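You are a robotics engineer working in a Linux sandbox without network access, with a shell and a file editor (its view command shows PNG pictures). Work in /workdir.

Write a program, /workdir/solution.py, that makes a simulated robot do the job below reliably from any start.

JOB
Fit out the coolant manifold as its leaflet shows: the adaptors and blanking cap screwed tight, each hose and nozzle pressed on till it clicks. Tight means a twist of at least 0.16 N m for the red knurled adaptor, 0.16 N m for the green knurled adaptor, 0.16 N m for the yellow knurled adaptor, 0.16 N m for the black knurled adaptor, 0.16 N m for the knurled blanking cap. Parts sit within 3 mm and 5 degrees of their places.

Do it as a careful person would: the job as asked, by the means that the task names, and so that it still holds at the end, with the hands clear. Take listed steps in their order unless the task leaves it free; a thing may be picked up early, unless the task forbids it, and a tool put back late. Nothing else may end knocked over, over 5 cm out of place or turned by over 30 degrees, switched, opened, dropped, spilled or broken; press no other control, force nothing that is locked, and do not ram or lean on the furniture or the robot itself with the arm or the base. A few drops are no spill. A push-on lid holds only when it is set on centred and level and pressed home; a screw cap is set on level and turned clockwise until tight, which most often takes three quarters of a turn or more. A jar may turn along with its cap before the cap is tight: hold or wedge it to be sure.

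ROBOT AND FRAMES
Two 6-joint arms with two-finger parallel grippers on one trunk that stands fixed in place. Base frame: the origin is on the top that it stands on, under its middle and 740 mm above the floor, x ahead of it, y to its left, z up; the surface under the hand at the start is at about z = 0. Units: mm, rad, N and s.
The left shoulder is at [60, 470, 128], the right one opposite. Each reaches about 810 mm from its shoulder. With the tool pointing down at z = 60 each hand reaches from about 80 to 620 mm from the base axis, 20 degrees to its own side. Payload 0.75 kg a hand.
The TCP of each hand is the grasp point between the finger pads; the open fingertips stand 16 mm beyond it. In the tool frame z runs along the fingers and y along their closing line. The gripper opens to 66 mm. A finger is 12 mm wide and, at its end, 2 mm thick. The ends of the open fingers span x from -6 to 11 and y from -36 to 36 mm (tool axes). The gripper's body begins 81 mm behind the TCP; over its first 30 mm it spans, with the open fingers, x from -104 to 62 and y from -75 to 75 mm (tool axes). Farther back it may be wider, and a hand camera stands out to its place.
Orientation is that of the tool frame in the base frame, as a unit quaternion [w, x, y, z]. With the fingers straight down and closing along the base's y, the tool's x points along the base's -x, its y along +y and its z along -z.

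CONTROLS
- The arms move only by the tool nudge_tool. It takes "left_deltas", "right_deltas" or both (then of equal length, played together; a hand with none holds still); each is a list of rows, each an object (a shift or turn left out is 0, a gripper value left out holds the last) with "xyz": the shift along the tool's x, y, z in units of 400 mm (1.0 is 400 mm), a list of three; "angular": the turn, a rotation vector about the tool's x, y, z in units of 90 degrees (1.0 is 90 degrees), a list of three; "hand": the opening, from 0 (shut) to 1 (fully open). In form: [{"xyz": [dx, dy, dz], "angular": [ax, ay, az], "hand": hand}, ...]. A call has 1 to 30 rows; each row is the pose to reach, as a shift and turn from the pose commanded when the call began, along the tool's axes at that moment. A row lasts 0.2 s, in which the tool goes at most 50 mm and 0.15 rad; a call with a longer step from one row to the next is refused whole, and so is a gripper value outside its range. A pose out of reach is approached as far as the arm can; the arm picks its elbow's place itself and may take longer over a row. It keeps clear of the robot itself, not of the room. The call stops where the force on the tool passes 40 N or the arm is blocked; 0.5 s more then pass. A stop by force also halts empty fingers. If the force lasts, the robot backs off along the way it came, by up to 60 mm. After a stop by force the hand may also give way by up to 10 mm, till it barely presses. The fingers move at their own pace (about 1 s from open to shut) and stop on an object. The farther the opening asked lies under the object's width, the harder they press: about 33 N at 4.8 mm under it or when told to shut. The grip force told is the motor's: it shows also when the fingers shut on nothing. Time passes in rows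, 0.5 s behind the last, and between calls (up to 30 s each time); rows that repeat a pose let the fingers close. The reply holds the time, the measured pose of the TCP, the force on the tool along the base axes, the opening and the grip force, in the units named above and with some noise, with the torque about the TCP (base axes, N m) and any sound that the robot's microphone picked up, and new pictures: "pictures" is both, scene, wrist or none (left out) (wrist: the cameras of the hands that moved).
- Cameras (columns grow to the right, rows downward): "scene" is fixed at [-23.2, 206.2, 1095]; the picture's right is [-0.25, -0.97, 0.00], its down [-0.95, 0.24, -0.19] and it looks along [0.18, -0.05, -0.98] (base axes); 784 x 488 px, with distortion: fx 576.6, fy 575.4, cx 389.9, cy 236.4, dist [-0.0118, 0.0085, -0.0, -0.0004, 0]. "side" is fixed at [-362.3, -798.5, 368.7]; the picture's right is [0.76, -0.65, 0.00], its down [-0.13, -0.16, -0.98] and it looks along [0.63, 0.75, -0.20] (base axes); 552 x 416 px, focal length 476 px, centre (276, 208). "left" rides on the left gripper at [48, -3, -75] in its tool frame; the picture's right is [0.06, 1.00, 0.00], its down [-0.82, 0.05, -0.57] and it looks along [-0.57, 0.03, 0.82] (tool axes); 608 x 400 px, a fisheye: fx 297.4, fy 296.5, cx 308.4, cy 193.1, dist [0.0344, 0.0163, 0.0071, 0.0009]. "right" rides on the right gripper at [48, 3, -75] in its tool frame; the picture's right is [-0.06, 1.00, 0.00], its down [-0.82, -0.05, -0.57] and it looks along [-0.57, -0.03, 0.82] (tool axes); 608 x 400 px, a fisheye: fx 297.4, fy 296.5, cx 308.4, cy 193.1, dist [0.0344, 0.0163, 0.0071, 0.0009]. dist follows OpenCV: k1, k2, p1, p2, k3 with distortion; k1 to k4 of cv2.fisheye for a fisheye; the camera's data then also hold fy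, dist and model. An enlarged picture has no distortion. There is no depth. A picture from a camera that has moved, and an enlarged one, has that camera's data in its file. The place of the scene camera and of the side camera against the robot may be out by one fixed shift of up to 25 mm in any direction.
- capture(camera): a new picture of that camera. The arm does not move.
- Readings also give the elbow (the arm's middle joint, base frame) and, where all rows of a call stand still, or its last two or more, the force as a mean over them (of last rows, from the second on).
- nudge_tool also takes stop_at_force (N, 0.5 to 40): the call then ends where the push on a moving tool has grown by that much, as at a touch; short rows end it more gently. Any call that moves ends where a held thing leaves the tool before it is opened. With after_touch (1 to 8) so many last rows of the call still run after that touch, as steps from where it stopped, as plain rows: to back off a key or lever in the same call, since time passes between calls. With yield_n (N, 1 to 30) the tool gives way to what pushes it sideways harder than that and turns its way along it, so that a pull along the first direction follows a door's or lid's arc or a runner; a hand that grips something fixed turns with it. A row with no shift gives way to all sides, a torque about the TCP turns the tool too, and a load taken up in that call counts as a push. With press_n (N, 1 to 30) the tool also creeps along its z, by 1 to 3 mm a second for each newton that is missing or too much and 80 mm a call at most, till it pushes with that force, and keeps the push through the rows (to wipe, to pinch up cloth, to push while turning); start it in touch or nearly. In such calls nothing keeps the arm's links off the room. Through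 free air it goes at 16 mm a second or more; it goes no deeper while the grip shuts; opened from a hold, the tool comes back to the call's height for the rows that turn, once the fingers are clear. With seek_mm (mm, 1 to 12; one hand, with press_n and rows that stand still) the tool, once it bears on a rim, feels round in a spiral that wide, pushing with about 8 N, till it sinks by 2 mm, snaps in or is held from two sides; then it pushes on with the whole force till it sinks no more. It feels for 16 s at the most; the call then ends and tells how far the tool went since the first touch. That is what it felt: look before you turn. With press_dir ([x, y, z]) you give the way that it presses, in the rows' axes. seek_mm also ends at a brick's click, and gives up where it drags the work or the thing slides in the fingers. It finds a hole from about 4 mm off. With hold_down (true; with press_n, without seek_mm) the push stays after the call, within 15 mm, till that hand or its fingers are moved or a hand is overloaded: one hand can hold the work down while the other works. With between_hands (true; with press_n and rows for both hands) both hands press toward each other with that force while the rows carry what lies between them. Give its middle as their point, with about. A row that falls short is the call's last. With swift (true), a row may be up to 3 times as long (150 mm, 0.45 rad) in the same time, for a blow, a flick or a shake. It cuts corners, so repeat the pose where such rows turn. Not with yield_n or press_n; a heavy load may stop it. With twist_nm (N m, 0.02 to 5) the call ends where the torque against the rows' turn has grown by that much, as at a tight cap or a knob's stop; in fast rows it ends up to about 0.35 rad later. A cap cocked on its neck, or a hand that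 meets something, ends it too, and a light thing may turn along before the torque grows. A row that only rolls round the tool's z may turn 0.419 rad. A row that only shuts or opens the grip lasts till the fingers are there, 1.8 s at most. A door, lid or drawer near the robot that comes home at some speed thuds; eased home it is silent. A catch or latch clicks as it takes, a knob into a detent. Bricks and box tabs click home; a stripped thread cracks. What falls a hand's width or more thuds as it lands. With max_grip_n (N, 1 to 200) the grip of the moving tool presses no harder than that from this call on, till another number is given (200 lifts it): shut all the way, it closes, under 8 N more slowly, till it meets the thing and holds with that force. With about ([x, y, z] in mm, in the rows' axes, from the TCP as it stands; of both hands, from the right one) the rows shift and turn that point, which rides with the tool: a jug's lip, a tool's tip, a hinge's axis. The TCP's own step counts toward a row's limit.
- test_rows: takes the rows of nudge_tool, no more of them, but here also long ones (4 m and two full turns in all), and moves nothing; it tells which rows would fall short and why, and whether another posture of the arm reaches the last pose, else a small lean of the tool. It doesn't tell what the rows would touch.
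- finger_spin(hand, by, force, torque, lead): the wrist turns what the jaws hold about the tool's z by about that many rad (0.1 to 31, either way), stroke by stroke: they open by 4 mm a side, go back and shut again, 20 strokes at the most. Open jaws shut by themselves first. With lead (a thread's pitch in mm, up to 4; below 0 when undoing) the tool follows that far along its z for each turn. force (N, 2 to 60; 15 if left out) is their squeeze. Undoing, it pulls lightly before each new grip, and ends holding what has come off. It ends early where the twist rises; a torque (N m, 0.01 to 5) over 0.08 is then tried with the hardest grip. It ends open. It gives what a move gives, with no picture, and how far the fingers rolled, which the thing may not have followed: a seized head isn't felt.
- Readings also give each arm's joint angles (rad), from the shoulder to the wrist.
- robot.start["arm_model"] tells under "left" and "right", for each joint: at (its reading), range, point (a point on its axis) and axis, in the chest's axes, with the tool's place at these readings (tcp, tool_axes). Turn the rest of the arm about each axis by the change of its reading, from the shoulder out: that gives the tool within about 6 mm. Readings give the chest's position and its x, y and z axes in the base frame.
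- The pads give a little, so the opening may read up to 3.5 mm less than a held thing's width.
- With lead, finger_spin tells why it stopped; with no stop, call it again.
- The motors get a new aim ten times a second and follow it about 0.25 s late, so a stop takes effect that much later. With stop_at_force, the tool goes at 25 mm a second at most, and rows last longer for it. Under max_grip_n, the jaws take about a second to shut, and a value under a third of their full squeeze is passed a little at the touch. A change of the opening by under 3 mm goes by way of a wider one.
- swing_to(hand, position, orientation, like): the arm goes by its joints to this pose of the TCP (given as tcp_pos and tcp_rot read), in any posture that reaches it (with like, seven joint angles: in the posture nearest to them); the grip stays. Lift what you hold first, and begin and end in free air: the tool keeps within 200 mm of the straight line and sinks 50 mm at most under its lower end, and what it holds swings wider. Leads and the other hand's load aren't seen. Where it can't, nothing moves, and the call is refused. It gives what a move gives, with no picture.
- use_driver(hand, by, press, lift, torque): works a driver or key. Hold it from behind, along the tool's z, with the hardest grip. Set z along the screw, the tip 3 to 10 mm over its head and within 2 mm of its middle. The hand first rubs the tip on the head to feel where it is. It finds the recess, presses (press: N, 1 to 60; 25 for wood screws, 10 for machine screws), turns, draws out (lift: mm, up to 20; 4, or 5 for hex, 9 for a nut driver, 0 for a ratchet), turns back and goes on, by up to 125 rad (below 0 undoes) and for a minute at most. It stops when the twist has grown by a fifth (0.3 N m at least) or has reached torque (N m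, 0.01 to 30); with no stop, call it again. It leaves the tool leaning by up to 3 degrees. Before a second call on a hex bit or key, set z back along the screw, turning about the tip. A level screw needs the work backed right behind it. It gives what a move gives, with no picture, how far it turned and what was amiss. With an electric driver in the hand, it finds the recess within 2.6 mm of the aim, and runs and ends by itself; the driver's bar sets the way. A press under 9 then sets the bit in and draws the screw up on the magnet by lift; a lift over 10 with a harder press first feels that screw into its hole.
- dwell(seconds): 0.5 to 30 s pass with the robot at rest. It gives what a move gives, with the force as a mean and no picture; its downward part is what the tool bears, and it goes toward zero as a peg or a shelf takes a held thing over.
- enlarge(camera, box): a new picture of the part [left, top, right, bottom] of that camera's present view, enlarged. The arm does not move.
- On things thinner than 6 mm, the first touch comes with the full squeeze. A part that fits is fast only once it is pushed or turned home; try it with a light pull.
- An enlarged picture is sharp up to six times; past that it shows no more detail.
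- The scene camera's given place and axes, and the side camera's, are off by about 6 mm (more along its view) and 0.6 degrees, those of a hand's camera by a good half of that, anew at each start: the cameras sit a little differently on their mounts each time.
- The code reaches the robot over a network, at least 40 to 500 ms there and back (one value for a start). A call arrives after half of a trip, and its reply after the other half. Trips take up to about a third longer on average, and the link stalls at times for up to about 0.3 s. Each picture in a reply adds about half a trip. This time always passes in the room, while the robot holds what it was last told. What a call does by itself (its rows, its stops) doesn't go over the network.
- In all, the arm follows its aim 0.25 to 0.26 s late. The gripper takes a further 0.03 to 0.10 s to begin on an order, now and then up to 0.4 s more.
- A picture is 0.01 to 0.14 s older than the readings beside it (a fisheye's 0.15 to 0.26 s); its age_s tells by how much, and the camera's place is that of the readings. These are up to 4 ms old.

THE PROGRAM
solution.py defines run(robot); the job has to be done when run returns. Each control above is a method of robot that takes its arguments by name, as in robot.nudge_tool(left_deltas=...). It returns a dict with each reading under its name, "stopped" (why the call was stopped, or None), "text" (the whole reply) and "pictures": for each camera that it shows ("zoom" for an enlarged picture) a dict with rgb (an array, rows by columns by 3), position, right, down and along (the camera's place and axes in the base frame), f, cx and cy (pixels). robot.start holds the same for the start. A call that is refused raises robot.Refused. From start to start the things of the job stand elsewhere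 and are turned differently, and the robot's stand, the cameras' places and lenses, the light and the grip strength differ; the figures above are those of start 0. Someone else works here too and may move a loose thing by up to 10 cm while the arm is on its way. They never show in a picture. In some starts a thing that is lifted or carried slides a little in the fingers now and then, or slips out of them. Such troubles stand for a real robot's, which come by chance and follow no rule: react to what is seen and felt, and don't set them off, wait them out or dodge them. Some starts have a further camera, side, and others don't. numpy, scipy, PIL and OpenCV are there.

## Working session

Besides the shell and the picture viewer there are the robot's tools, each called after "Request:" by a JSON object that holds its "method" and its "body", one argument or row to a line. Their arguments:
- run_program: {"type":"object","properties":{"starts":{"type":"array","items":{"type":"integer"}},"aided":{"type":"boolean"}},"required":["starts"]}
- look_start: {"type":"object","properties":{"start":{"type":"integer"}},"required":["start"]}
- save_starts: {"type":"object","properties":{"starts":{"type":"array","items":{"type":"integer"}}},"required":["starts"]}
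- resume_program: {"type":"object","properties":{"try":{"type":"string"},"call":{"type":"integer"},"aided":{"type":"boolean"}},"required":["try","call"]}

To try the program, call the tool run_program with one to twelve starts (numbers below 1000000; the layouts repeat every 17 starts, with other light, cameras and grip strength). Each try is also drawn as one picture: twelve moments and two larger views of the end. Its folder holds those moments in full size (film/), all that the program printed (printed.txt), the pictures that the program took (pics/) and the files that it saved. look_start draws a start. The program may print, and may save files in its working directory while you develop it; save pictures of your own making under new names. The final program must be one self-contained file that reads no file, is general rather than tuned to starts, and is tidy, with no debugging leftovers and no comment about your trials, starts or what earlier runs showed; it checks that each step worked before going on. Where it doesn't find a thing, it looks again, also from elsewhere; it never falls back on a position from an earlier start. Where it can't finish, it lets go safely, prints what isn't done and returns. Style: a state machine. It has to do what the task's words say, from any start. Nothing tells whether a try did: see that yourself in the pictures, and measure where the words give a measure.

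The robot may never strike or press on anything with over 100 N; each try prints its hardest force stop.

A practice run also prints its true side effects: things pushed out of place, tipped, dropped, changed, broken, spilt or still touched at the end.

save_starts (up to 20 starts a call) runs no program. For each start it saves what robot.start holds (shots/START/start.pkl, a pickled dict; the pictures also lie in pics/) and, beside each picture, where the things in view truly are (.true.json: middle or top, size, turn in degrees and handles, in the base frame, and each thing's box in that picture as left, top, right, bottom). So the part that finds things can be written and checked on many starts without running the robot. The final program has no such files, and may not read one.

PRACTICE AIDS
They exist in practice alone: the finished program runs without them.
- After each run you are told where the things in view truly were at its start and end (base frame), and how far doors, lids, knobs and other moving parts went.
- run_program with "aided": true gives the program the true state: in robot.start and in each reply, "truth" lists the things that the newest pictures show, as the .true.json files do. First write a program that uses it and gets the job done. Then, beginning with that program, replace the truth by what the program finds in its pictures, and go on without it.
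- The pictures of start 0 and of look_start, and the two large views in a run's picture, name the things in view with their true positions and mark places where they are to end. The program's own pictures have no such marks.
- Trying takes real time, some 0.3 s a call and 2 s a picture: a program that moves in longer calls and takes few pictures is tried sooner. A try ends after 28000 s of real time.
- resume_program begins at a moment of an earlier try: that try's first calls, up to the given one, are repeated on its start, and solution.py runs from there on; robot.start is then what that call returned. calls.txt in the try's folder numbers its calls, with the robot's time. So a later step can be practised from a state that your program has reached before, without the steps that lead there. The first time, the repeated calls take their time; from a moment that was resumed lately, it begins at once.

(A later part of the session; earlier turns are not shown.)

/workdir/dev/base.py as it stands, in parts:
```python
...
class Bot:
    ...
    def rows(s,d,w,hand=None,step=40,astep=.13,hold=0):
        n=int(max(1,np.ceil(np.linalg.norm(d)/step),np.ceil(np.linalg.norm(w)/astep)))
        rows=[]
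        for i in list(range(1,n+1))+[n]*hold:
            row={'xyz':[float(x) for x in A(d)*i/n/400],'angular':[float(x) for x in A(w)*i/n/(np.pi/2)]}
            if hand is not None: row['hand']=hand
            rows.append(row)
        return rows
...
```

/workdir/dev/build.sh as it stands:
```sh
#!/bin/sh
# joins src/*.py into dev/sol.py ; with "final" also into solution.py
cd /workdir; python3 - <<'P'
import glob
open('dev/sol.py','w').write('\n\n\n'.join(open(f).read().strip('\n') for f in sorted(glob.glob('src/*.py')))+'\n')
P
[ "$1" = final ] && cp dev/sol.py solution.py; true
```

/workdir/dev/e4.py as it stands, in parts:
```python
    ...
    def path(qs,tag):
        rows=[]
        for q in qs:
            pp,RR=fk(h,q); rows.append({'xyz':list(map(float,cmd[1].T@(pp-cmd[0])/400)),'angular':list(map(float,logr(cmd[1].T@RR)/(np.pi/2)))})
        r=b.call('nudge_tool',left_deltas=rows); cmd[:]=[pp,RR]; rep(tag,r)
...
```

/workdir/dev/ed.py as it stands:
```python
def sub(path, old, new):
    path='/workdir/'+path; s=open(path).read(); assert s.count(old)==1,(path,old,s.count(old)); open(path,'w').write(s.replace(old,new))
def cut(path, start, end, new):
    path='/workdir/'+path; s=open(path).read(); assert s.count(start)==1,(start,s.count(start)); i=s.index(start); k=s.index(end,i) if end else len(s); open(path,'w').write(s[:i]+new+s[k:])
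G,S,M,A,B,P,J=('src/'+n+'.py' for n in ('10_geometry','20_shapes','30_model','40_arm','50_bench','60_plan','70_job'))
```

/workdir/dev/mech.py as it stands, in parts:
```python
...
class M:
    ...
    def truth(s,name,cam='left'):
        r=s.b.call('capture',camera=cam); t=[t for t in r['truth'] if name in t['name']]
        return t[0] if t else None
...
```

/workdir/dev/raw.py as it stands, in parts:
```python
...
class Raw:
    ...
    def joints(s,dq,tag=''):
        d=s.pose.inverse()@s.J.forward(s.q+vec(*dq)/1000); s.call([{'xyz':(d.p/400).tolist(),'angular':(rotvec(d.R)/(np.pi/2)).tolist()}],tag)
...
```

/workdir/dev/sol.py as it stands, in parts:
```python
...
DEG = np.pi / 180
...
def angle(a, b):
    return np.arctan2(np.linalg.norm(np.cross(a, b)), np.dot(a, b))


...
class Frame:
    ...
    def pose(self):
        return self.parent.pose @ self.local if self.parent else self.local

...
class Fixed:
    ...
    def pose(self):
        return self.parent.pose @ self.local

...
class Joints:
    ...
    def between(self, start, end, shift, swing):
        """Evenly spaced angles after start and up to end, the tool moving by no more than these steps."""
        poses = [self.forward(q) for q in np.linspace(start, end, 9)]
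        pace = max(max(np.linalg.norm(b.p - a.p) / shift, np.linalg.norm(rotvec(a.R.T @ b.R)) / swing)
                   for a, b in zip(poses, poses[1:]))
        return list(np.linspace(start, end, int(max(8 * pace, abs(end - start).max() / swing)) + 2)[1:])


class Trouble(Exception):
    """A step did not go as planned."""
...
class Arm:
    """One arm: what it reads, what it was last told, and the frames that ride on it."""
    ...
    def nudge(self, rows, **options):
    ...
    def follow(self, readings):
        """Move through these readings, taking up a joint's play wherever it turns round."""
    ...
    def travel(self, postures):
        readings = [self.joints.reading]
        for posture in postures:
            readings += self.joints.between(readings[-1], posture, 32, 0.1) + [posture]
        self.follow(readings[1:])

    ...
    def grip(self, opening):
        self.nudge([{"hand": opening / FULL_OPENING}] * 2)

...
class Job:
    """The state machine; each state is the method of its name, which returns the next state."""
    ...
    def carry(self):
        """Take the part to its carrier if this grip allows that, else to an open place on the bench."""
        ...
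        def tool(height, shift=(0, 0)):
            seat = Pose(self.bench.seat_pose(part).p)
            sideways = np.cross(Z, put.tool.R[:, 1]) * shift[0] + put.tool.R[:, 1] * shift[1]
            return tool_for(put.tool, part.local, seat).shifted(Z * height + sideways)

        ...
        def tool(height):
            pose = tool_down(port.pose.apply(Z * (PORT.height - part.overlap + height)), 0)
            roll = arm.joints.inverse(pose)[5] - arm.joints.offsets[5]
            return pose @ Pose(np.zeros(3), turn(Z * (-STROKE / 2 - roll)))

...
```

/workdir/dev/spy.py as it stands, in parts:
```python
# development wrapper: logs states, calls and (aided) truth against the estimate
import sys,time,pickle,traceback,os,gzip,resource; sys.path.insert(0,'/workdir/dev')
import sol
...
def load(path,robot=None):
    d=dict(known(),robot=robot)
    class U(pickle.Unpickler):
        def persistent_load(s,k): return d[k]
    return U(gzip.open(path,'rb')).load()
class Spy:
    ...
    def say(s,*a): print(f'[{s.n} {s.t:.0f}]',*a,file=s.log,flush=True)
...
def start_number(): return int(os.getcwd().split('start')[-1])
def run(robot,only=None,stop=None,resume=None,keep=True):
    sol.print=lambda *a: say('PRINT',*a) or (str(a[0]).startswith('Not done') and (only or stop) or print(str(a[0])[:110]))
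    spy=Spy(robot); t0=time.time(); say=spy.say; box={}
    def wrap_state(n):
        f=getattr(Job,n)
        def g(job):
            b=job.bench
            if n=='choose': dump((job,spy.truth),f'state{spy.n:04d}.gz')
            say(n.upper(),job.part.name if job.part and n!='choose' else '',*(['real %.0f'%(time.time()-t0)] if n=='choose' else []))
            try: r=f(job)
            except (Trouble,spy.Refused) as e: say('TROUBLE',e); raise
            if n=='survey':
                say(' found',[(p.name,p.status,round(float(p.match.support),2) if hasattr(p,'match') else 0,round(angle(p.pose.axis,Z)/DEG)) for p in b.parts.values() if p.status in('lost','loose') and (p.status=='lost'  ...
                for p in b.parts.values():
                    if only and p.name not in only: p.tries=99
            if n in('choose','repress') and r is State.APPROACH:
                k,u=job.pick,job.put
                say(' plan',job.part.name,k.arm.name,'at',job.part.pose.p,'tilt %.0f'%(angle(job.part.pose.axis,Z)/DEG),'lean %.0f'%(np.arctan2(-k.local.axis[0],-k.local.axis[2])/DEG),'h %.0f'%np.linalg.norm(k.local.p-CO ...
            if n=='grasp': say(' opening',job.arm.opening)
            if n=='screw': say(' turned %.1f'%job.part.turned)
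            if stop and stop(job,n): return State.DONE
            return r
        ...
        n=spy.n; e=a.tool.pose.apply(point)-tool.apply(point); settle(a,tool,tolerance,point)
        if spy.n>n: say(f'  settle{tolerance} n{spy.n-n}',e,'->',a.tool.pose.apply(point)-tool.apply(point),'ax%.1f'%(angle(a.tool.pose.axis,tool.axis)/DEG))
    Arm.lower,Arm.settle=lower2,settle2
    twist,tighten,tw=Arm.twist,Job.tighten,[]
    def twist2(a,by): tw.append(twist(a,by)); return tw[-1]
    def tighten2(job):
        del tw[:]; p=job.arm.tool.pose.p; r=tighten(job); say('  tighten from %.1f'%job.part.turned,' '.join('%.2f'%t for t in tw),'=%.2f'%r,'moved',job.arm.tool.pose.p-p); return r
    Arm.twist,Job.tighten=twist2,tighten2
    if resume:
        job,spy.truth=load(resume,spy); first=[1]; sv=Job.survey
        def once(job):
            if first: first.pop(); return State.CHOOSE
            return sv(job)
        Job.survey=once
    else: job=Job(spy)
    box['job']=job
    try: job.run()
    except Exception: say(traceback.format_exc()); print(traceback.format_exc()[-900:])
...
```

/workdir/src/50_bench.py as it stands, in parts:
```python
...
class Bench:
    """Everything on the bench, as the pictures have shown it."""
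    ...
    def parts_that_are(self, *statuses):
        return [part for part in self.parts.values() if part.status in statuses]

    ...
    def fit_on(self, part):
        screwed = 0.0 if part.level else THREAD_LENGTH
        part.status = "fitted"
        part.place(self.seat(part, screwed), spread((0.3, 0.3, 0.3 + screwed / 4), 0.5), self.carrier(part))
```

```bash
cd /workdir; cp solution.py dev/final_034.py; sed -n 228,234p runs/034_start60/calls.txt; cat > /tmp/e9.py <<'E'
import sys; sys.path.insert(0,'/workdir/dev')
from ed import *
sub('dev/spy.py','def run(robot,only=None,stop=None,resume=None,keep=True):','def run(robot,only=None,stop=None,resume=None,keep=True,made=None,drop=0,seed=0):')
sub('dev/spy.py','''    if resume:
''','''    if drop:
        rng=np.random.default_rng([start_number(),seed]); dropped=set(); travel,carry=Arm.travel,Job.carry; armed=[]
        def travel2(a,postures):
            if not armed or a is not armed[0]: return travel(a,postures)
            armed.pop(); rows=[a.joints.reading]
            for q in postures: rows+=a.joints.between(rows[-1],q,32,.1)+[q]
            k=int(rng.integers(1,len(rows))); k0=max(k-3,0); nudge=Arm.nudge
            if k0: a.follow(rows[1:k0+1])
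            Arm.nudge=lambda s,r,**o: nudge(s,[dict(x,hand=.6) for x in r],**o)
            try: a.follow(rows[k0+1:k+2])
            finally: Arm.nudge=nudge
            say('TESTDROP row',k,'of',len(rows),'at',a.tool.pose.p); a.grip(0); raise Trouble('test drop')
        def carry2(job):
            if job.part.name not in dropped and rng.random()<drop: armed.append(job.arm)
            dropped.add(job.part.name); return carry(job)
        Arm.travel,Job.carry=travel2,carry2
    if made is not None:
        spy.start=dict(spy.capture(camera='left'),pictures={c:spy.capture(camera=c)['pictures'][c] for c in('left','right')}); add=Bench.add_manifold
        def add2(b,pose):
            add(b,pose)
            for n in made: b.fit_on(b.parts[n]); box['job'].link.clicks+=b.parts[n].level>0
        Bench.add_manifold=add2
    if resume:
''')
sub('dev/spy.py','''                for p in b.parts.values():
                    if only''','''                for p in b.parts_that_are('lost','loose','seated'):
                    t=spy.truth.get(p.name)
                    if t and (p.status=='lost' or p.tries or np.linalg.norm(p.middle-t['centre'])>14): say('  where',p.name,p.status,p.middle,'t%.0f'%(angle(p.pose.axis,Z)/DEG),'true',t['centre'],t['tilt'])
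                for p in b.parts.values():
                    if only''')
E
python3 /tmp/e9.py; dev/build.sh; cat > solution.py <<'E'
import sys; sys.path.insert(0,'/workdir/dev'); import spy, sol
def run(robot):
    spy.run(robot, only=['blanking cap'], made=['red adaptor','green adaptor'], stop=lambda job,n: job.troubles>=5)
E
```

```text
228 378.7 s nudge_tool
229 378.8 s capture
230 380.1 s nudge_tool
231 384.9 s nudge_tool
232 387.8 s nudge_tool
233 387.9 s capture
234 390.1 s nudge_tool
```

Request:
{"method": "resume_program", "body": {
  "try": "034_start60",
  "call": 232,
  "aided": true
}}

```text
start 60: the program crashed; ended at 388 s after 3 calls; force stops 0; side effects: none; picture: runs/035_start60/film.png
truly, at the start (base frame, mm): red knurled adaptor middle [334.0, 281.0, 28.0], turned 96.0 degrees; longest hose middle [369.0, -143.0, 60.0], turned -90.0 degrees; cone nozzle middle [247.0, -164.0, 30.0], turned -32.0 degrees; green knurled adaptor middle [442.0, 194.0, 16.0], turned 5.0 degrees; medium hose middle [431.0, -187.0, 10.0], turned 92.0 degrees; needle nozzle middle [370.0, 84.0, 25.0], turned -39.0 degrees; yellow knurled adaptor middle [129.0, 239.0, 16.0], turned 63.0 degrees; short hose middle [292.0, -261.0, 22.0], turned -141.0 degrees; flare nozzle middle [143.0, -156.0, 18.0], turned 153.0 degrees; black knurled adaptor middle [348.0, 4.0, 16.0], turned -67.0 degrees; long hose middle [231.0, -70.0, 39.0], turned -118.0 degrees; stub nozzle middle [98.0, -214.0, 11.0], turned 69.0 degrees; knurled blanking cap middle [226.0, 51.0, 9.0], turned -108.0 degrees; hose board middle [279.0, -173.0, 10.0], turned -90.0 degrees; fittings board middle [325.0, 315.0, 9.0], turned -95.0 degrees; coolant header leaflet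 middle [576.0, 34.0, 133.0], turned -90.0 degrees
truly, at the end (base frame, mm): red knurled adaptor middle [285.0, 178.0, 58.0], turned 87.0 degrees; longest hose middle [369.0, -143.0, 60.0], turned -90.0 degrees; cone nozzle middle [247.0, -164.0, 30.0], turned -32.0 degrees; green knurled adaptor middle [285.0, 124.0, 58.0], turned 0.0 degrees; medium hose middle [431.0, -187.0, 10.0], turned 92.0 degrees; needle nozzle middle [370.0, 84.0, 25.0], turned -39.0 degrees; yellow knurled adaptor middle [129.0, 239.0, 16.0], turned 63.0 degrees; short hose middle [292.0, -261.0, 22.0], turned -141.0 degrees; flare nozzle middle [143.0, -156.0, 18.0], turned 153.0 degrees; black knurled adaptor middle [348.0, 4.0, 16.0], turned -67.0 degrees; long hose middle [231.0, -70.0, 39.0], turned -118.0 degrees; stub nozzle middle [98.0, -214.0, 11.0], turned 69.0 degrees; knurled blanking cap middle [210.0, 8.0, 9.0], turned 60.0 degrees; red spacer middle [240.0, -335.0, 21.0], turned -90.0 degrees; hose board middle [279.0, -173.0, 10.0], turned -90.0 degrees; black spacer middle [325.0, -335.0, 24.0], turned -90.0 degrees
Traceback (most recent call last):
  File "solution.py", line 3, in run
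    spy.run(robot, only=['blanking cap'], made=['red adaptor','green adaptor'], stop=lambda job,n: job.troubles>=5)
    ~~~~~~~^^^^^^^^^^^^^^^^^^^^^^^^^^^^^^^^^^^^^^^^^^^^^^^^^^^^^^^^^^^^^^^^^^^^^^^^^^^^^^^^^^^^^^^^^^^^^^^^^^^^^^^^
  File "/workdir/dev/spy.py", line 130, in run
    else: job=Job(spy)
              ~~~^^^^^
  File "/workdir/dev/sol.py", line 1665, in __init__
    self.bench = Bench(self.link)
                 ~~~~~^^^^^^^^^^^
  File "/workdir/dev/sol.py", line 1145, in __init__
    self.arms = [Arm(link, self.estimate, name) for name in ("left", "right")]
                 ~~~^^^^^^^^^^^^^^^^^^^^^^^^^^^
  File "/workdir/dev/sol.py", line 849, in __init__
    self.read(link.start)
    ~~~~~~~~~^^^^^^^^^^^^
  File "/workdir/dev/sol.py", line 860, in read
    reading = np.delete(reply[self.name + "_joint angles"], 2) * vec(-self.side, 1, 1, -self.side, 1, -self.side)
                        ~~~~~^^^^^^^^^^^^^^^^^^^^^^^^^^^^^
KeyError: 'left_joint angles'
```

```bash
cd /workdir; sed -i "s/spy.start=dict(spy.capture(camera='left'),/spy.start=dict(spy.dwell(seconds=.5),/" dev/spy.py
```

```text
(no output)
```

Request:
{"method": "resume_program", "body": {
  "try": "034_start60",
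  "call": 232,
  "aided": true
}}

```text
start 60: the program ran to its end; ended at 1981 s after 664 calls; force stops 5, the hardest at 42 N; side effects: none; picture: runs/036_start60/film.png
truly, at the start (base frame, mm): red knurled adaptor middle [334.0, 281.0, 28.0], turned 96.0 degrees; longest hose middle [369.0, -143.0, 60.0], turned -90.0 degrees; cone nozzle middle [247.0, -164.0, 30.0], turned -32.0 degrees; green knurled adaptor middle [442.0, 194.0, 16.0], turned 5.0 degrees; medium hose middle [431.0, -187.0, 10.0], turned 92.0 degrees; needle nozzle middle [370.0, 84.0, 25.0], turned -39.0 degrees; yellow knurled adaptor middle [129.0, 239.0, 16.0], turned 63.0 degrees; short hose middle [292.0, -261.0, 22.0], turned -141.0 degrees; flare nozzle middle [143.0, -156.0, 18.0], turned 153.0 degrees; black knurled adaptor middle [348.0, 4.0, 16.0], turned -67.0 degrees; long hose middle [231.0, -70.0, 39.0], turned -118.0 degrees; stub nozzle middle [98.0, -214.0, 11.0], turned 69.0 degrees; knurled blanking cap middle [226.0, 51.0, 9.0], turned -108.0 degrees; hose board middle [279.0, -173.0, 10.0], turned -90.0 degrees; fittings board middle [325.0, 315.0, 9.0], turned -95.0 degrees; coolant header leaflet middle [576.0, 34.0, 133.0], turned -90.0 degrees
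truly, at the end (base frame, mm): red knurled adaptor middle [285.0, 178.0, 58.0], turned 87.0 degrees; longest hose middle [369.0, -143.0, 60.0], turned -90.0 degrees; cone nozzle middle [247.0, -164.0, 30.0], turned -32.0 degrees; green knurled adaptor middle [285.0, 124.0, 58.0], turned 0.0 degrees; medium hose middle [431.0, -187.0, 10.0], turned 92.0 degrees; needle nozzle middle [370.0, 84.0, 25.0], turned -39.0 degrees; yellow knurled adaptor middle [129.0, 239.0, 16.0], turned 63.0 degrees; short hose middle [292.0, -261.0, 22.0], turned -141.0 degrees; flare nozzle middle [143.0, -156.0, 18.0], turned 153.0 degrees; black knurled adaptor middle [348.0, 4.0, 16.0], turned -67.0 degrees; long hose middle [231.0, -70.0, 39.0], turned -118.0 degrees; stub nozzle middle [98.0, -214.0, 11.0], turned 69.0 degrees; knurled blanking cap middle [210.0, 8.0, 9.0], turned 60.0 degrees; hose board middle [279.0, -173.0, 10.0], turned -90.0 degrees; fittings board middle [325.0, 315.0, 9.0], turned -95.0 degrees; red spacer middle [240.0, -335.0, 21.0], turned -90.0 degrees
grasp, blanking cap: stopped in row 1 (left hand): the force on the tool passed its limit at 40 N (the reading
grasp, blanking cap: stopped in row 1 (left hand): the force on the tool passed its limit at 42 N (the reading
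survey, no part: stopped in row 14 (right hand): the force on the tool passed its limit at 40 N (the readings 
survey, no part: stopped in row 14 (right hand): the force on the tool passed its limit at 41 N (the readings 
survey, no part: stopped in row 14 (right hand): the force on the tool passed its limit at 40 N (the readings 
calls 664 t 1981.2 real 2838 fitted 2 clicks 0 pops 0 MB 283
```

```bash
cd /workdir; grep -v "settle" runs/036_start60/log.txt | cut -c1-260 | head -70
```

```text
[3 389] SURVEY 
[46 466]  found [('cone nozzle', 'loose', 0.59, 0), ('medium hose', 'loose', 0.55, 91), ('blanking cap', 'loose', 0.62, 180), ('yellow adaptor', 'loose', 0.51, 0), ('short hose', 'lost', 0, 0), ('flare nozzle', 'loose', 0.56, 1), ('stub nozzle', 'lost', 0, 0)]
[46 466]   where yellow adaptor loose [129.8 292.5  15.4] t0 true [129.0, 239.0, 16.0] 0
[46 466]   where short hose lost [ 0.   0.  21.5] t0 true [292.0, -261.0, 22.0] 0
[46 466]   where stub nozzle lost [ 0.  0. 12.] t0 true [98.0, -214.0, 11.0] 113
[46 466] CHOOSE  real 190
[46 466] SURVEY 
[88 569]  found [('cone nozzle', 'loose', 0.62, 0), ('medium hose', 'loose', 0.59, 93), ('blanking cap', 'loose', 0.55, 180), ('yellow adaptor', 'loose', 0.55, 0), ('short hose', 'lost', 0, 0), ('flare nozzle', 'loose', 0.62, 0), ('stub nozzle', 'lost', 0, 0)]
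[88 569]   where longest hose loose [ 372.2 -143.2   59.9] t0 true [369.0, -143.0, 60.0] 0
[88 569]   where cone nozzle loose [ 249.4 -164.3   29.9] t0 true [247.0, -164.0, 30.0] 0
[88 569]   where medium hose loose [ 434.9 -187.5    9. ] t93 true [431.0, -187.0, 10.0] 91
[88 569]   where needle nozzle loose [372.8  85.2  24.3] t0 true [370.0, 84.0, 25.0] 0
[88 569]   where yellow adaptor loose [129.6 242.3  15.5] t0 true [129.0, 239.0, 16.0] 0
[88 569]   where short hose lost [ 0.   0.  21.5] t0 true [292.0, -261.0, 22.0] 0
[88 569]   where flare nozzle loose [ 144.6 -156.7   18.6] t0 true [143.0, -156.0, 18.0] 0
[88 569]   where black adaptor loose [350.6   4.7  15.2] t0 true [348.0, 4.0, 16.0] 0
[88 569]   where long hose loose [233.  -69.7  39.7] t0 true [231.0, -70.0, 39.0] 0
[88 569]   where stub nozzle lost [ 0.  0. 12.] t0 true [98.0, -214.0, 11.0] 113
[88 569] CHOOSE  real 395
[88 569] SURVEY 
[130 676]  found [('cone nozzle', 'loose', 0.58, 0), ('medium hose', 'loose', 0.6, 91), ('blanking cap', 'loose', 0.54, 180), ('short hose', 'lost', 0, 0), ('flare nozzle', 'loose', 0.58, 0), ('stub nozzle', 'lost', 0, 0)]
[130 676]   where longest hose loose [ 371.  -142.3   59.8] t0 true [369.0, -143.0, 60.0] 0
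[130 676]   where cone nozzle loose [ 247.6 -163.4   30. ] t0 true [247.0, -164.0, 30.0] 0
[130 676]   where medium hose loose [ 432.7 -186.2    9.4] t91 true [431.0, -187.0, 10.0] 91
[130 676]   where needle nozzle loose [371.3  86.8  24.4] t0 true [370.0, 84.0, 25.0] 0
[130 676]   where yellow adaptor loose [130.2 295.3  15.4] t0 true [129.0, 239.0, 16.0] 0
[130 676]   where short hose lost [ 0.   0.  21.5] t0 true [292.0, -261.0, 22.0] 0
[130 676]   where flare nozzle loose [ 142.5 -155.6   18.4] t0 true [143.0, -156.0, 18.0] 0
[130 676]   where black adaptor loose [349.1   6.1  15.1] t0 true [348.0, 4.0, 16.0] 0
[130 676]   where long hose loose [231.3 -68.5  39.4] t0 true [231.0, -70.0, 39.0] 0
[130 676]   where stub nozzle lost [ 0.  0. 12.] t0 true [98.0, -214.0, 11.0] 113
[130 676] CHOOSE  real 593
[130 676]  plan blanking cap left at [208.3   3.8  18. ] tilt 180 lean 135 h 10 open 46.0 cost 2.0 9.4 ('bench', array([147.8,  55.5,  13. ]), 90)
[130 676] APPROACH blanking cap
[136 722]   look v1.00 s0.93 err[ 0.3  0.4 -2.7] tilt 172.2/180 z9 
[139 726]   look v1.00 s0.78 err[ 0.9 -0.3 -3.1] tilt 172.1/180 z9 
[139 726] GRASP blanking cap
[143 730]   lower n4 [-3.  -2.2 14.8] ax1.1 [18.2 14.7 12.7 14.  14.6]
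[146 732]    reply stopped in row 1 (left hand): the force on the tool passed its limit at 40  
[146 732] TROUBLE stopped in row 1 (left hand): the force on the tool passed its limit at 40 N (the readings are from after the stop); the commanded pose is now the measured one
[146 732] PRINT grasp, blanking cap: stopped in row 1 (left hand): the force on the tool passed its limit at 40 N (the readings are from after the stop); the commanded pose is now the measured one
[146 732] RECOVER blanking cap
[147 735] SURVEY 
[192 822]  found [('cone nozzle', 'loose', 0.63, 0), ('medium hose', 'loose', 0.65, 91), ('blanking cap', 'loose', 0.6, 180), ('yellow adaptor', 'lost', 0.65, 1), ('short hose', 'lost', 0, 0), ('flare nozzle', 'loose', 0.62, 0), ('long hose', 'loose', 0.64, 0)
[192 822]   where longest hose loose [ 369.3 -145.    60. ] t0 true [369.0, -143.0, 60.0] 0
[192 822]   where cone nozzle loose [ 246.  -165.5   29.9] t0 true [247.0, -164.0, 30.0] 0
[192 822]   where medium hose loose [ 431.6 -189.2    9.3] t91 true [431.0, -187.0, 10.0] 91
[192 822]   where needle nozzle loose [370.2  83.8  24.5] t0 true [370.0, 84.0, 25.0] 0
[192 822]   where blanking cap loose [208.7   7.5   9.2] t180 true [210.0, 8.0, 9.0] 180
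[192 822]   where yellow adaptor lost [130.1 292.8  15.2] t1 true [129.0, 239.0, 16.0] 0
[192 822]   where short hose lost [ 0.   0.  21.5] t0 true [292.0, -261.0, 22.0] 0
[192 822]   where flare nozzle loose [ 141.4 -157.3   18.7] t0 true [143.0, -156.0, 18.0] 0
[192 822]   where black adaptor loose [348.    3.2  15.3] t0 true [348.0, 4.0, 16.0] 0
[192 822]   where long hose loose [229.8 -70.9  39.3] t0 true [231.0, -70.0, 39.0] 0
[192 822]   where stub nozzle lost [ 0.  0. 12.] t0 true [98.0, -214.0, 11.0] 113
[192 822] CHOOSE  real 852
[192 822] SURVEY 
[237 953]  found [('cone nozzle', 'loose', 0.54, 0), ('medium hose', 'lost', 0.51, 91), ('needle nozzle', 'loose', 0.57, 0), ('blanking cap', 'loose', 0.56, 180), ('yellow adaptor', 'loose', 0.58, 0), ('short hose', 'loose', 0.52, 92), ('flare nozzle', 'loose'
[237 953]   where longest hose loose [ 373.  -142.9   59.7] t0 true [369.0, -143.0, 60.0] 0
[237 953]   where cone nozzle loose [ 250.1 -164.3   30.1] t0 true [247.0, -164.0, 30.0] 0
[237 953]   where medium hose lost [ 435.7 -187.7    8.6] t91 true [431.0, -187.0, 10.0] 91
[237 953]   where needle nozzle loose [372.8  85.5  24.8] t0 true [370.0, 84.0, 25.0] 0
[237 953]   where blanking cap loose [211.9   8.9   9.4] t180 true [210.0, 8.0, 9.0] 180
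[237 953]   where yellow adaptor loose [129.4 240.2  19.8] t0 true [129.0, 239.0, 16.0] 0
[237 953]   where short hose loose [ 444.2 -187.5    8.7] t92 true [292.0, -261.0, 22.0] 0
[237 953]   where flare nozzle loose [ 145.4 -156.1   18.2] t0 true [143.0, -156.0, 18.0] 0
[237 953]   where black adaptor loose [350.7   5.2  15.3] t0 true [348.0, 4.0, 16.0] 0
[237 953]   where long hose loose [233.6 -69.6  39.3] t1 true [231.0, -70.0, 39.0] 0
[237 953]   where stub nozzle loose [  99.6 -214.7   11.3] t113 true [98.0, -214.0, 11.0] 113
[237 953] CHOOSE  real 1077
```

View /workdir/runs/036_start60/film.png

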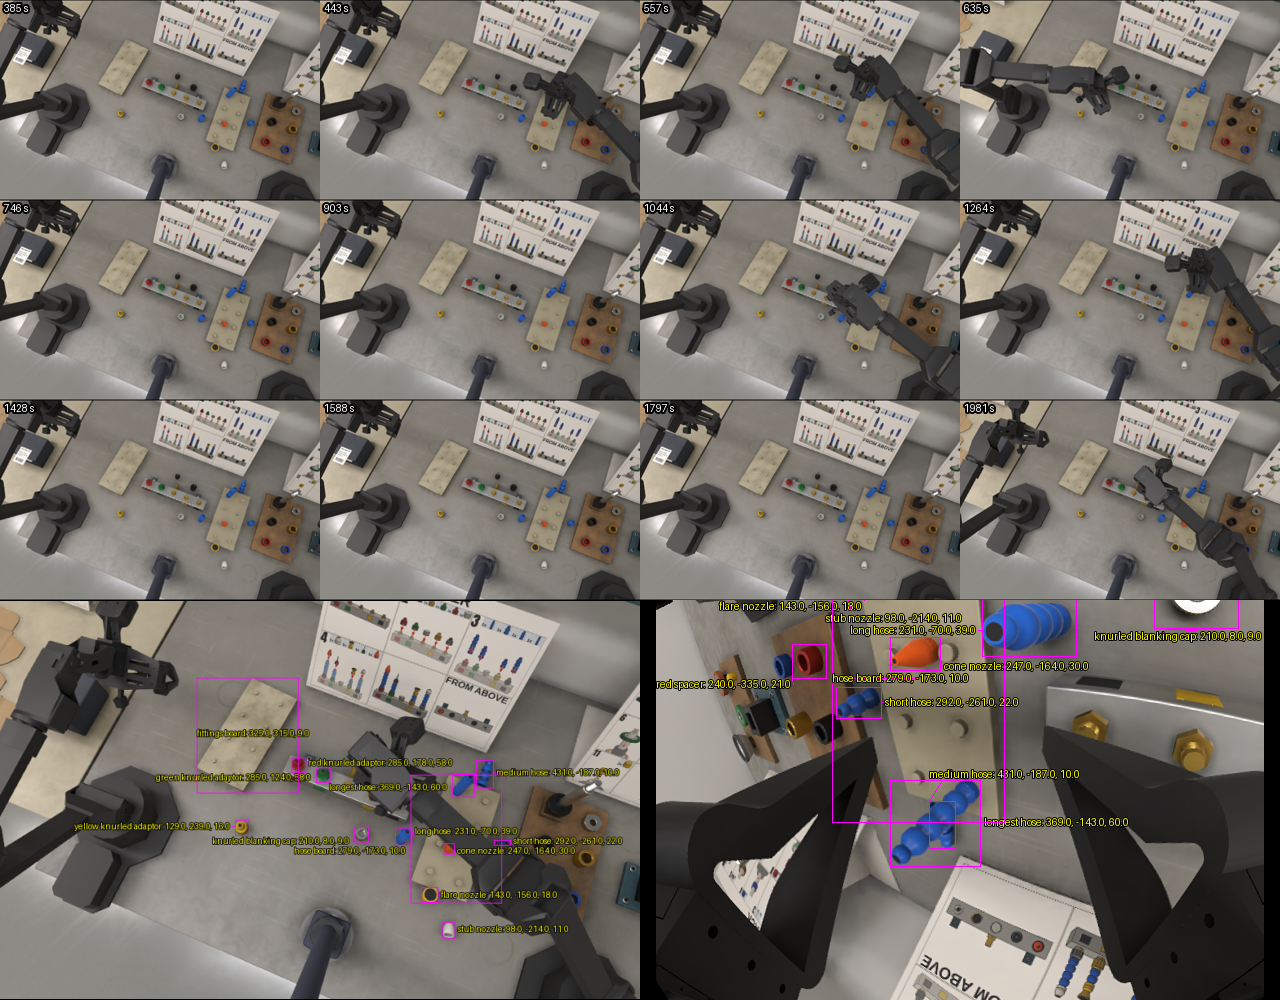

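```bash
cd /workdir; grep "TROUBLE\|CHOOSE\|SURVEY" runs/036_start60/log.txt | cut -c1-110 | tail -22; ls runs/036_start60/state*; cat > /tmp/c.py <<'E'
import sys,glob,pickle; sys.path.insert(0,'/workdir/dev')
import spy; from sol import *
np.set_printoptions(precision=2,suppress=True,linewidth=200)
for f in sorted(glob.glob('/workdir/runs/036_start60/state*'))[::3]:
    job,t=spy.load(f); b=job.bench; print(f[-7:],'manifold',b.manifold.pose.p,[a.joints.offsets/DEG for a in b.arms],[b.estimate.x[a.camera.block][:3] for a in b.arms],[p.searches for p in b.parts.values()])
M=pickle.load(open('/workdir/runs/036_start60/moves.pkl','rb'))
for i,(n,h,kw,r) in enumerate(M):
    if r['stopped']:
        print(n,h,len(kw[h+'_deltas']),'from',M[i-1][3].get(h+'_tcp_pos'),M[i-1][3].get(h+'_joint angles'),'\n   ',r[h+'_tcp_pos'],r[h+'_joint angles'],r[h+'_force'],r[h+'_ft_torque'])
E
python3 /tmp/c.py
```

```text
[237 953] SURVEY 
[280 1062] CHOOSE  real 1296
[280 1062] SURVEY 
[322 1167] CHOOSE  real 1502
[322 1167] SURVEY 
[364 1274] CHOOSE  real 1704
[369 1315] CHOOSE  real 1735
[384 1339] TROUBLE stopped in row 1 (left hand): the force on the tool passed its limit at 42 N (the readings 
[385 1342] SURVEY 
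[430 1428] CHOOSE  real 1953
[430 1428] SURVEY 
[474 1550] CHOOSE  real 2153
[474 1550] SURVEY 
[517 1658] CHOOSE  real 2350
[517 1658] SURVEY 
[559 1762] CHOOSE  real 2597
[559 1762] SURVEY 
[593 1853] TROUBLE stopped in row 14 (right hand): the force on the tool passed its limit at 40 N (the reading
[594 1855] SURVEY 
[628 1915] TROUBLE stopped in row 14 (right hand): the force on the tool passed its limit at 41 N (the reading
[629 1918] SURVEY 
[663 1979] TROUBLE stopped in row 14 (right hand): the force on the tool passed its limit at 40 N (the reading
runs/036_start60/state0046.gz
runs/036_start60/state0088.gz
runs/036_start60/state0130.gz
runs/036_start60/state0192.gz
runs/036_start60/state0237.gz
runs/036_start60/state0280.gz
runs/036_start60/state0322.gz
runs/036_start60/state0364.gz
runs/036_start60/state0369.gz
runs/036_start60/state0430.gz
runs/036_start60/state0474.gz
runs/036_start60/state0517.gz
runs/036_start60/state0559.gz
0046.gz manifold [285.67  70.01   0.  ] [array([ 0.82,  0.24, -0.52, -1.59,  0.49, -2.38]), array([-0.65, -0.26,  0.27,  1.77, -0.52, -1.03])] [array([-5.3 , -4.25,  5.24]), array([ 0.42,  2.3 , -3.  ])] [0, 0, 0, 0, 0, 0, 0, 0, 1, 0, 0, 0, 1]
0192.gz manifold [284.42  70.07   0.  ] [array([ 0.63,  0.14,  0.05, -1.65, -0.04, -3.87]), array([-0.52, -0.53, -0.6 ,  1.83,  0.51,  3.4 ])] [array([-4.98, -3.87,  2.17]), array([ 1.58, -1.7 ,  2.83])] [0, 0, 0, 0, 0, 0, 0, 1, 4, 0, 0, 0, 4]
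0322.gz manifold [286.68  70.91   0.  ] [array([ 0.93,  0.12,  0.41, -1.52, -0.39, -2.34]), array([-0.72, -0.03,  0.65,  1.79, -1.13,  2.93])] [array([-5.39, -4.1 ,  0.99]), array([ 0.33, -1.05, -6.85])] [0, 0, 0, 0, 0, 0, 0, 0, 2, 0, 0, 0, 2]
0430.gz manifold [285.6   71.48   0.  ] [array([ 0.83, -0.06,  0.32, -1.6 , -0.19, -4.64]), array([-0.49, -0.16,  0.41,  1.68, -0.8 ,  7.71])] [array([-4.62, -2.87,  2.39]), array([ 0.27, -5.1 , -4.8 ])] [0, 0, 0, 0, 0, 0, 0, 1, 4, 0, 0, 0, 4]
0559.gz manifold [255.59 173.29   0.  ] [array([ -5.76,  16.53, -28.63,   9.73,  38.73,  -2.58]), array([ -3.64, -31.73,  18.87,  12.65, -16.29,  33.74])] [array([ 25.33, -15.94,  28.16]), array([ 15.06, -40.63, 216.97])] [0, 0, 0, 0, 0, 0, 0, 0, 2, 0, 0, 0, 2]
146 left 1 from [194.1, 5.3, 30.7] [1.552, 0.41, 0.0, 2.053, -1.644, 0.681, -1.073] 
    [193.4, 5.0, 32.7] [1.559, 0.41, 0.0, 2.053, -1.649, 0.698, -1.075] [-0.1, 0.5, 0.3] [0.15, 0.04, 0.08]
384 left 1 from [196.2, 3.5, 28.0] [1.548, 0.422, 0.0, 2.026, -1.583, 0.681, -0.997] 
    [195.5, 3.3, 29.5] [1.553, 0.422, 0.0, 2.026, -1.592, 0.693, -0.997] [1.1, 0.7, 0.7] [0.02, 0.16, -0.1]
593 right 19 from [313.3, -104.0, 100.8] [1.058, 0.728, 0.0, 0.984, -0.223, 1.944, 0.04] 
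    [271.6, -68.5, 72.1] [1.197, 0.831, 0.0, 0.915, -0.276, 1.963, 1.197] [1.3, 0.4, 2.6] [0.01, 0.02, -0.11]
628 right 19 from [312.9, -103.8, 101.0] [1.059, 0.726, 0.0, 0.988, -0.223, 1.941, 0.044] 
    [271.0, -69.8, 71.9] [1.197, 0.829, 0.0, 0.923, -0.278, 1.962, 1.199] [0.8, 1.1, 3.9] [0.06, 0.11, -0.09]
663 right 19 from [314.3, -103.3, 101.2] [1.058, 0.728, 0.0, 0.981, -0.225, 1.943, 0.04] 
    [271.6, -68.5, 71.8] [1.196, 0.833, 0.0, 0.915, -0.274, 1.965, 1.197] [0.4, -0.8, 3.4] [0.31, 0.05, 0.03]
```

```bash
cd /workdir; ls; wc -l src/*.py dev/final_034.py; cat solution.py; ls runs | tail -20
```

```text
benches
dev
pics
runs
shots
solution.py
src
start0
v
   122 src/10_geometry.py
   248 src/20_shapes.py
   338 src/30_model.py
   307 src/40_arm.py
   350 src/50_bench.py
   246 src/60_plan.py
   460 src/70_job.py
  2033 dev/final_034.py
  4104 total
import sys; sys.path.insert(0,'/workdir/dev'); import spy, sol
def run(robot):
    spy.run(robot, only=['blanking cap'], made=['red adaptor','green adaptor'], stop=lambda job,n: job.troubles>=5)
033_start46
033_start47
033_start48
033_start49
033_start50
033_start53
033_start54
033_start57
034_start58
034_start59
034_start60
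034_start61
034_start62
034_start63
034_start64
034_start65
034_start66
034_start67
035_start60
036_start60
```

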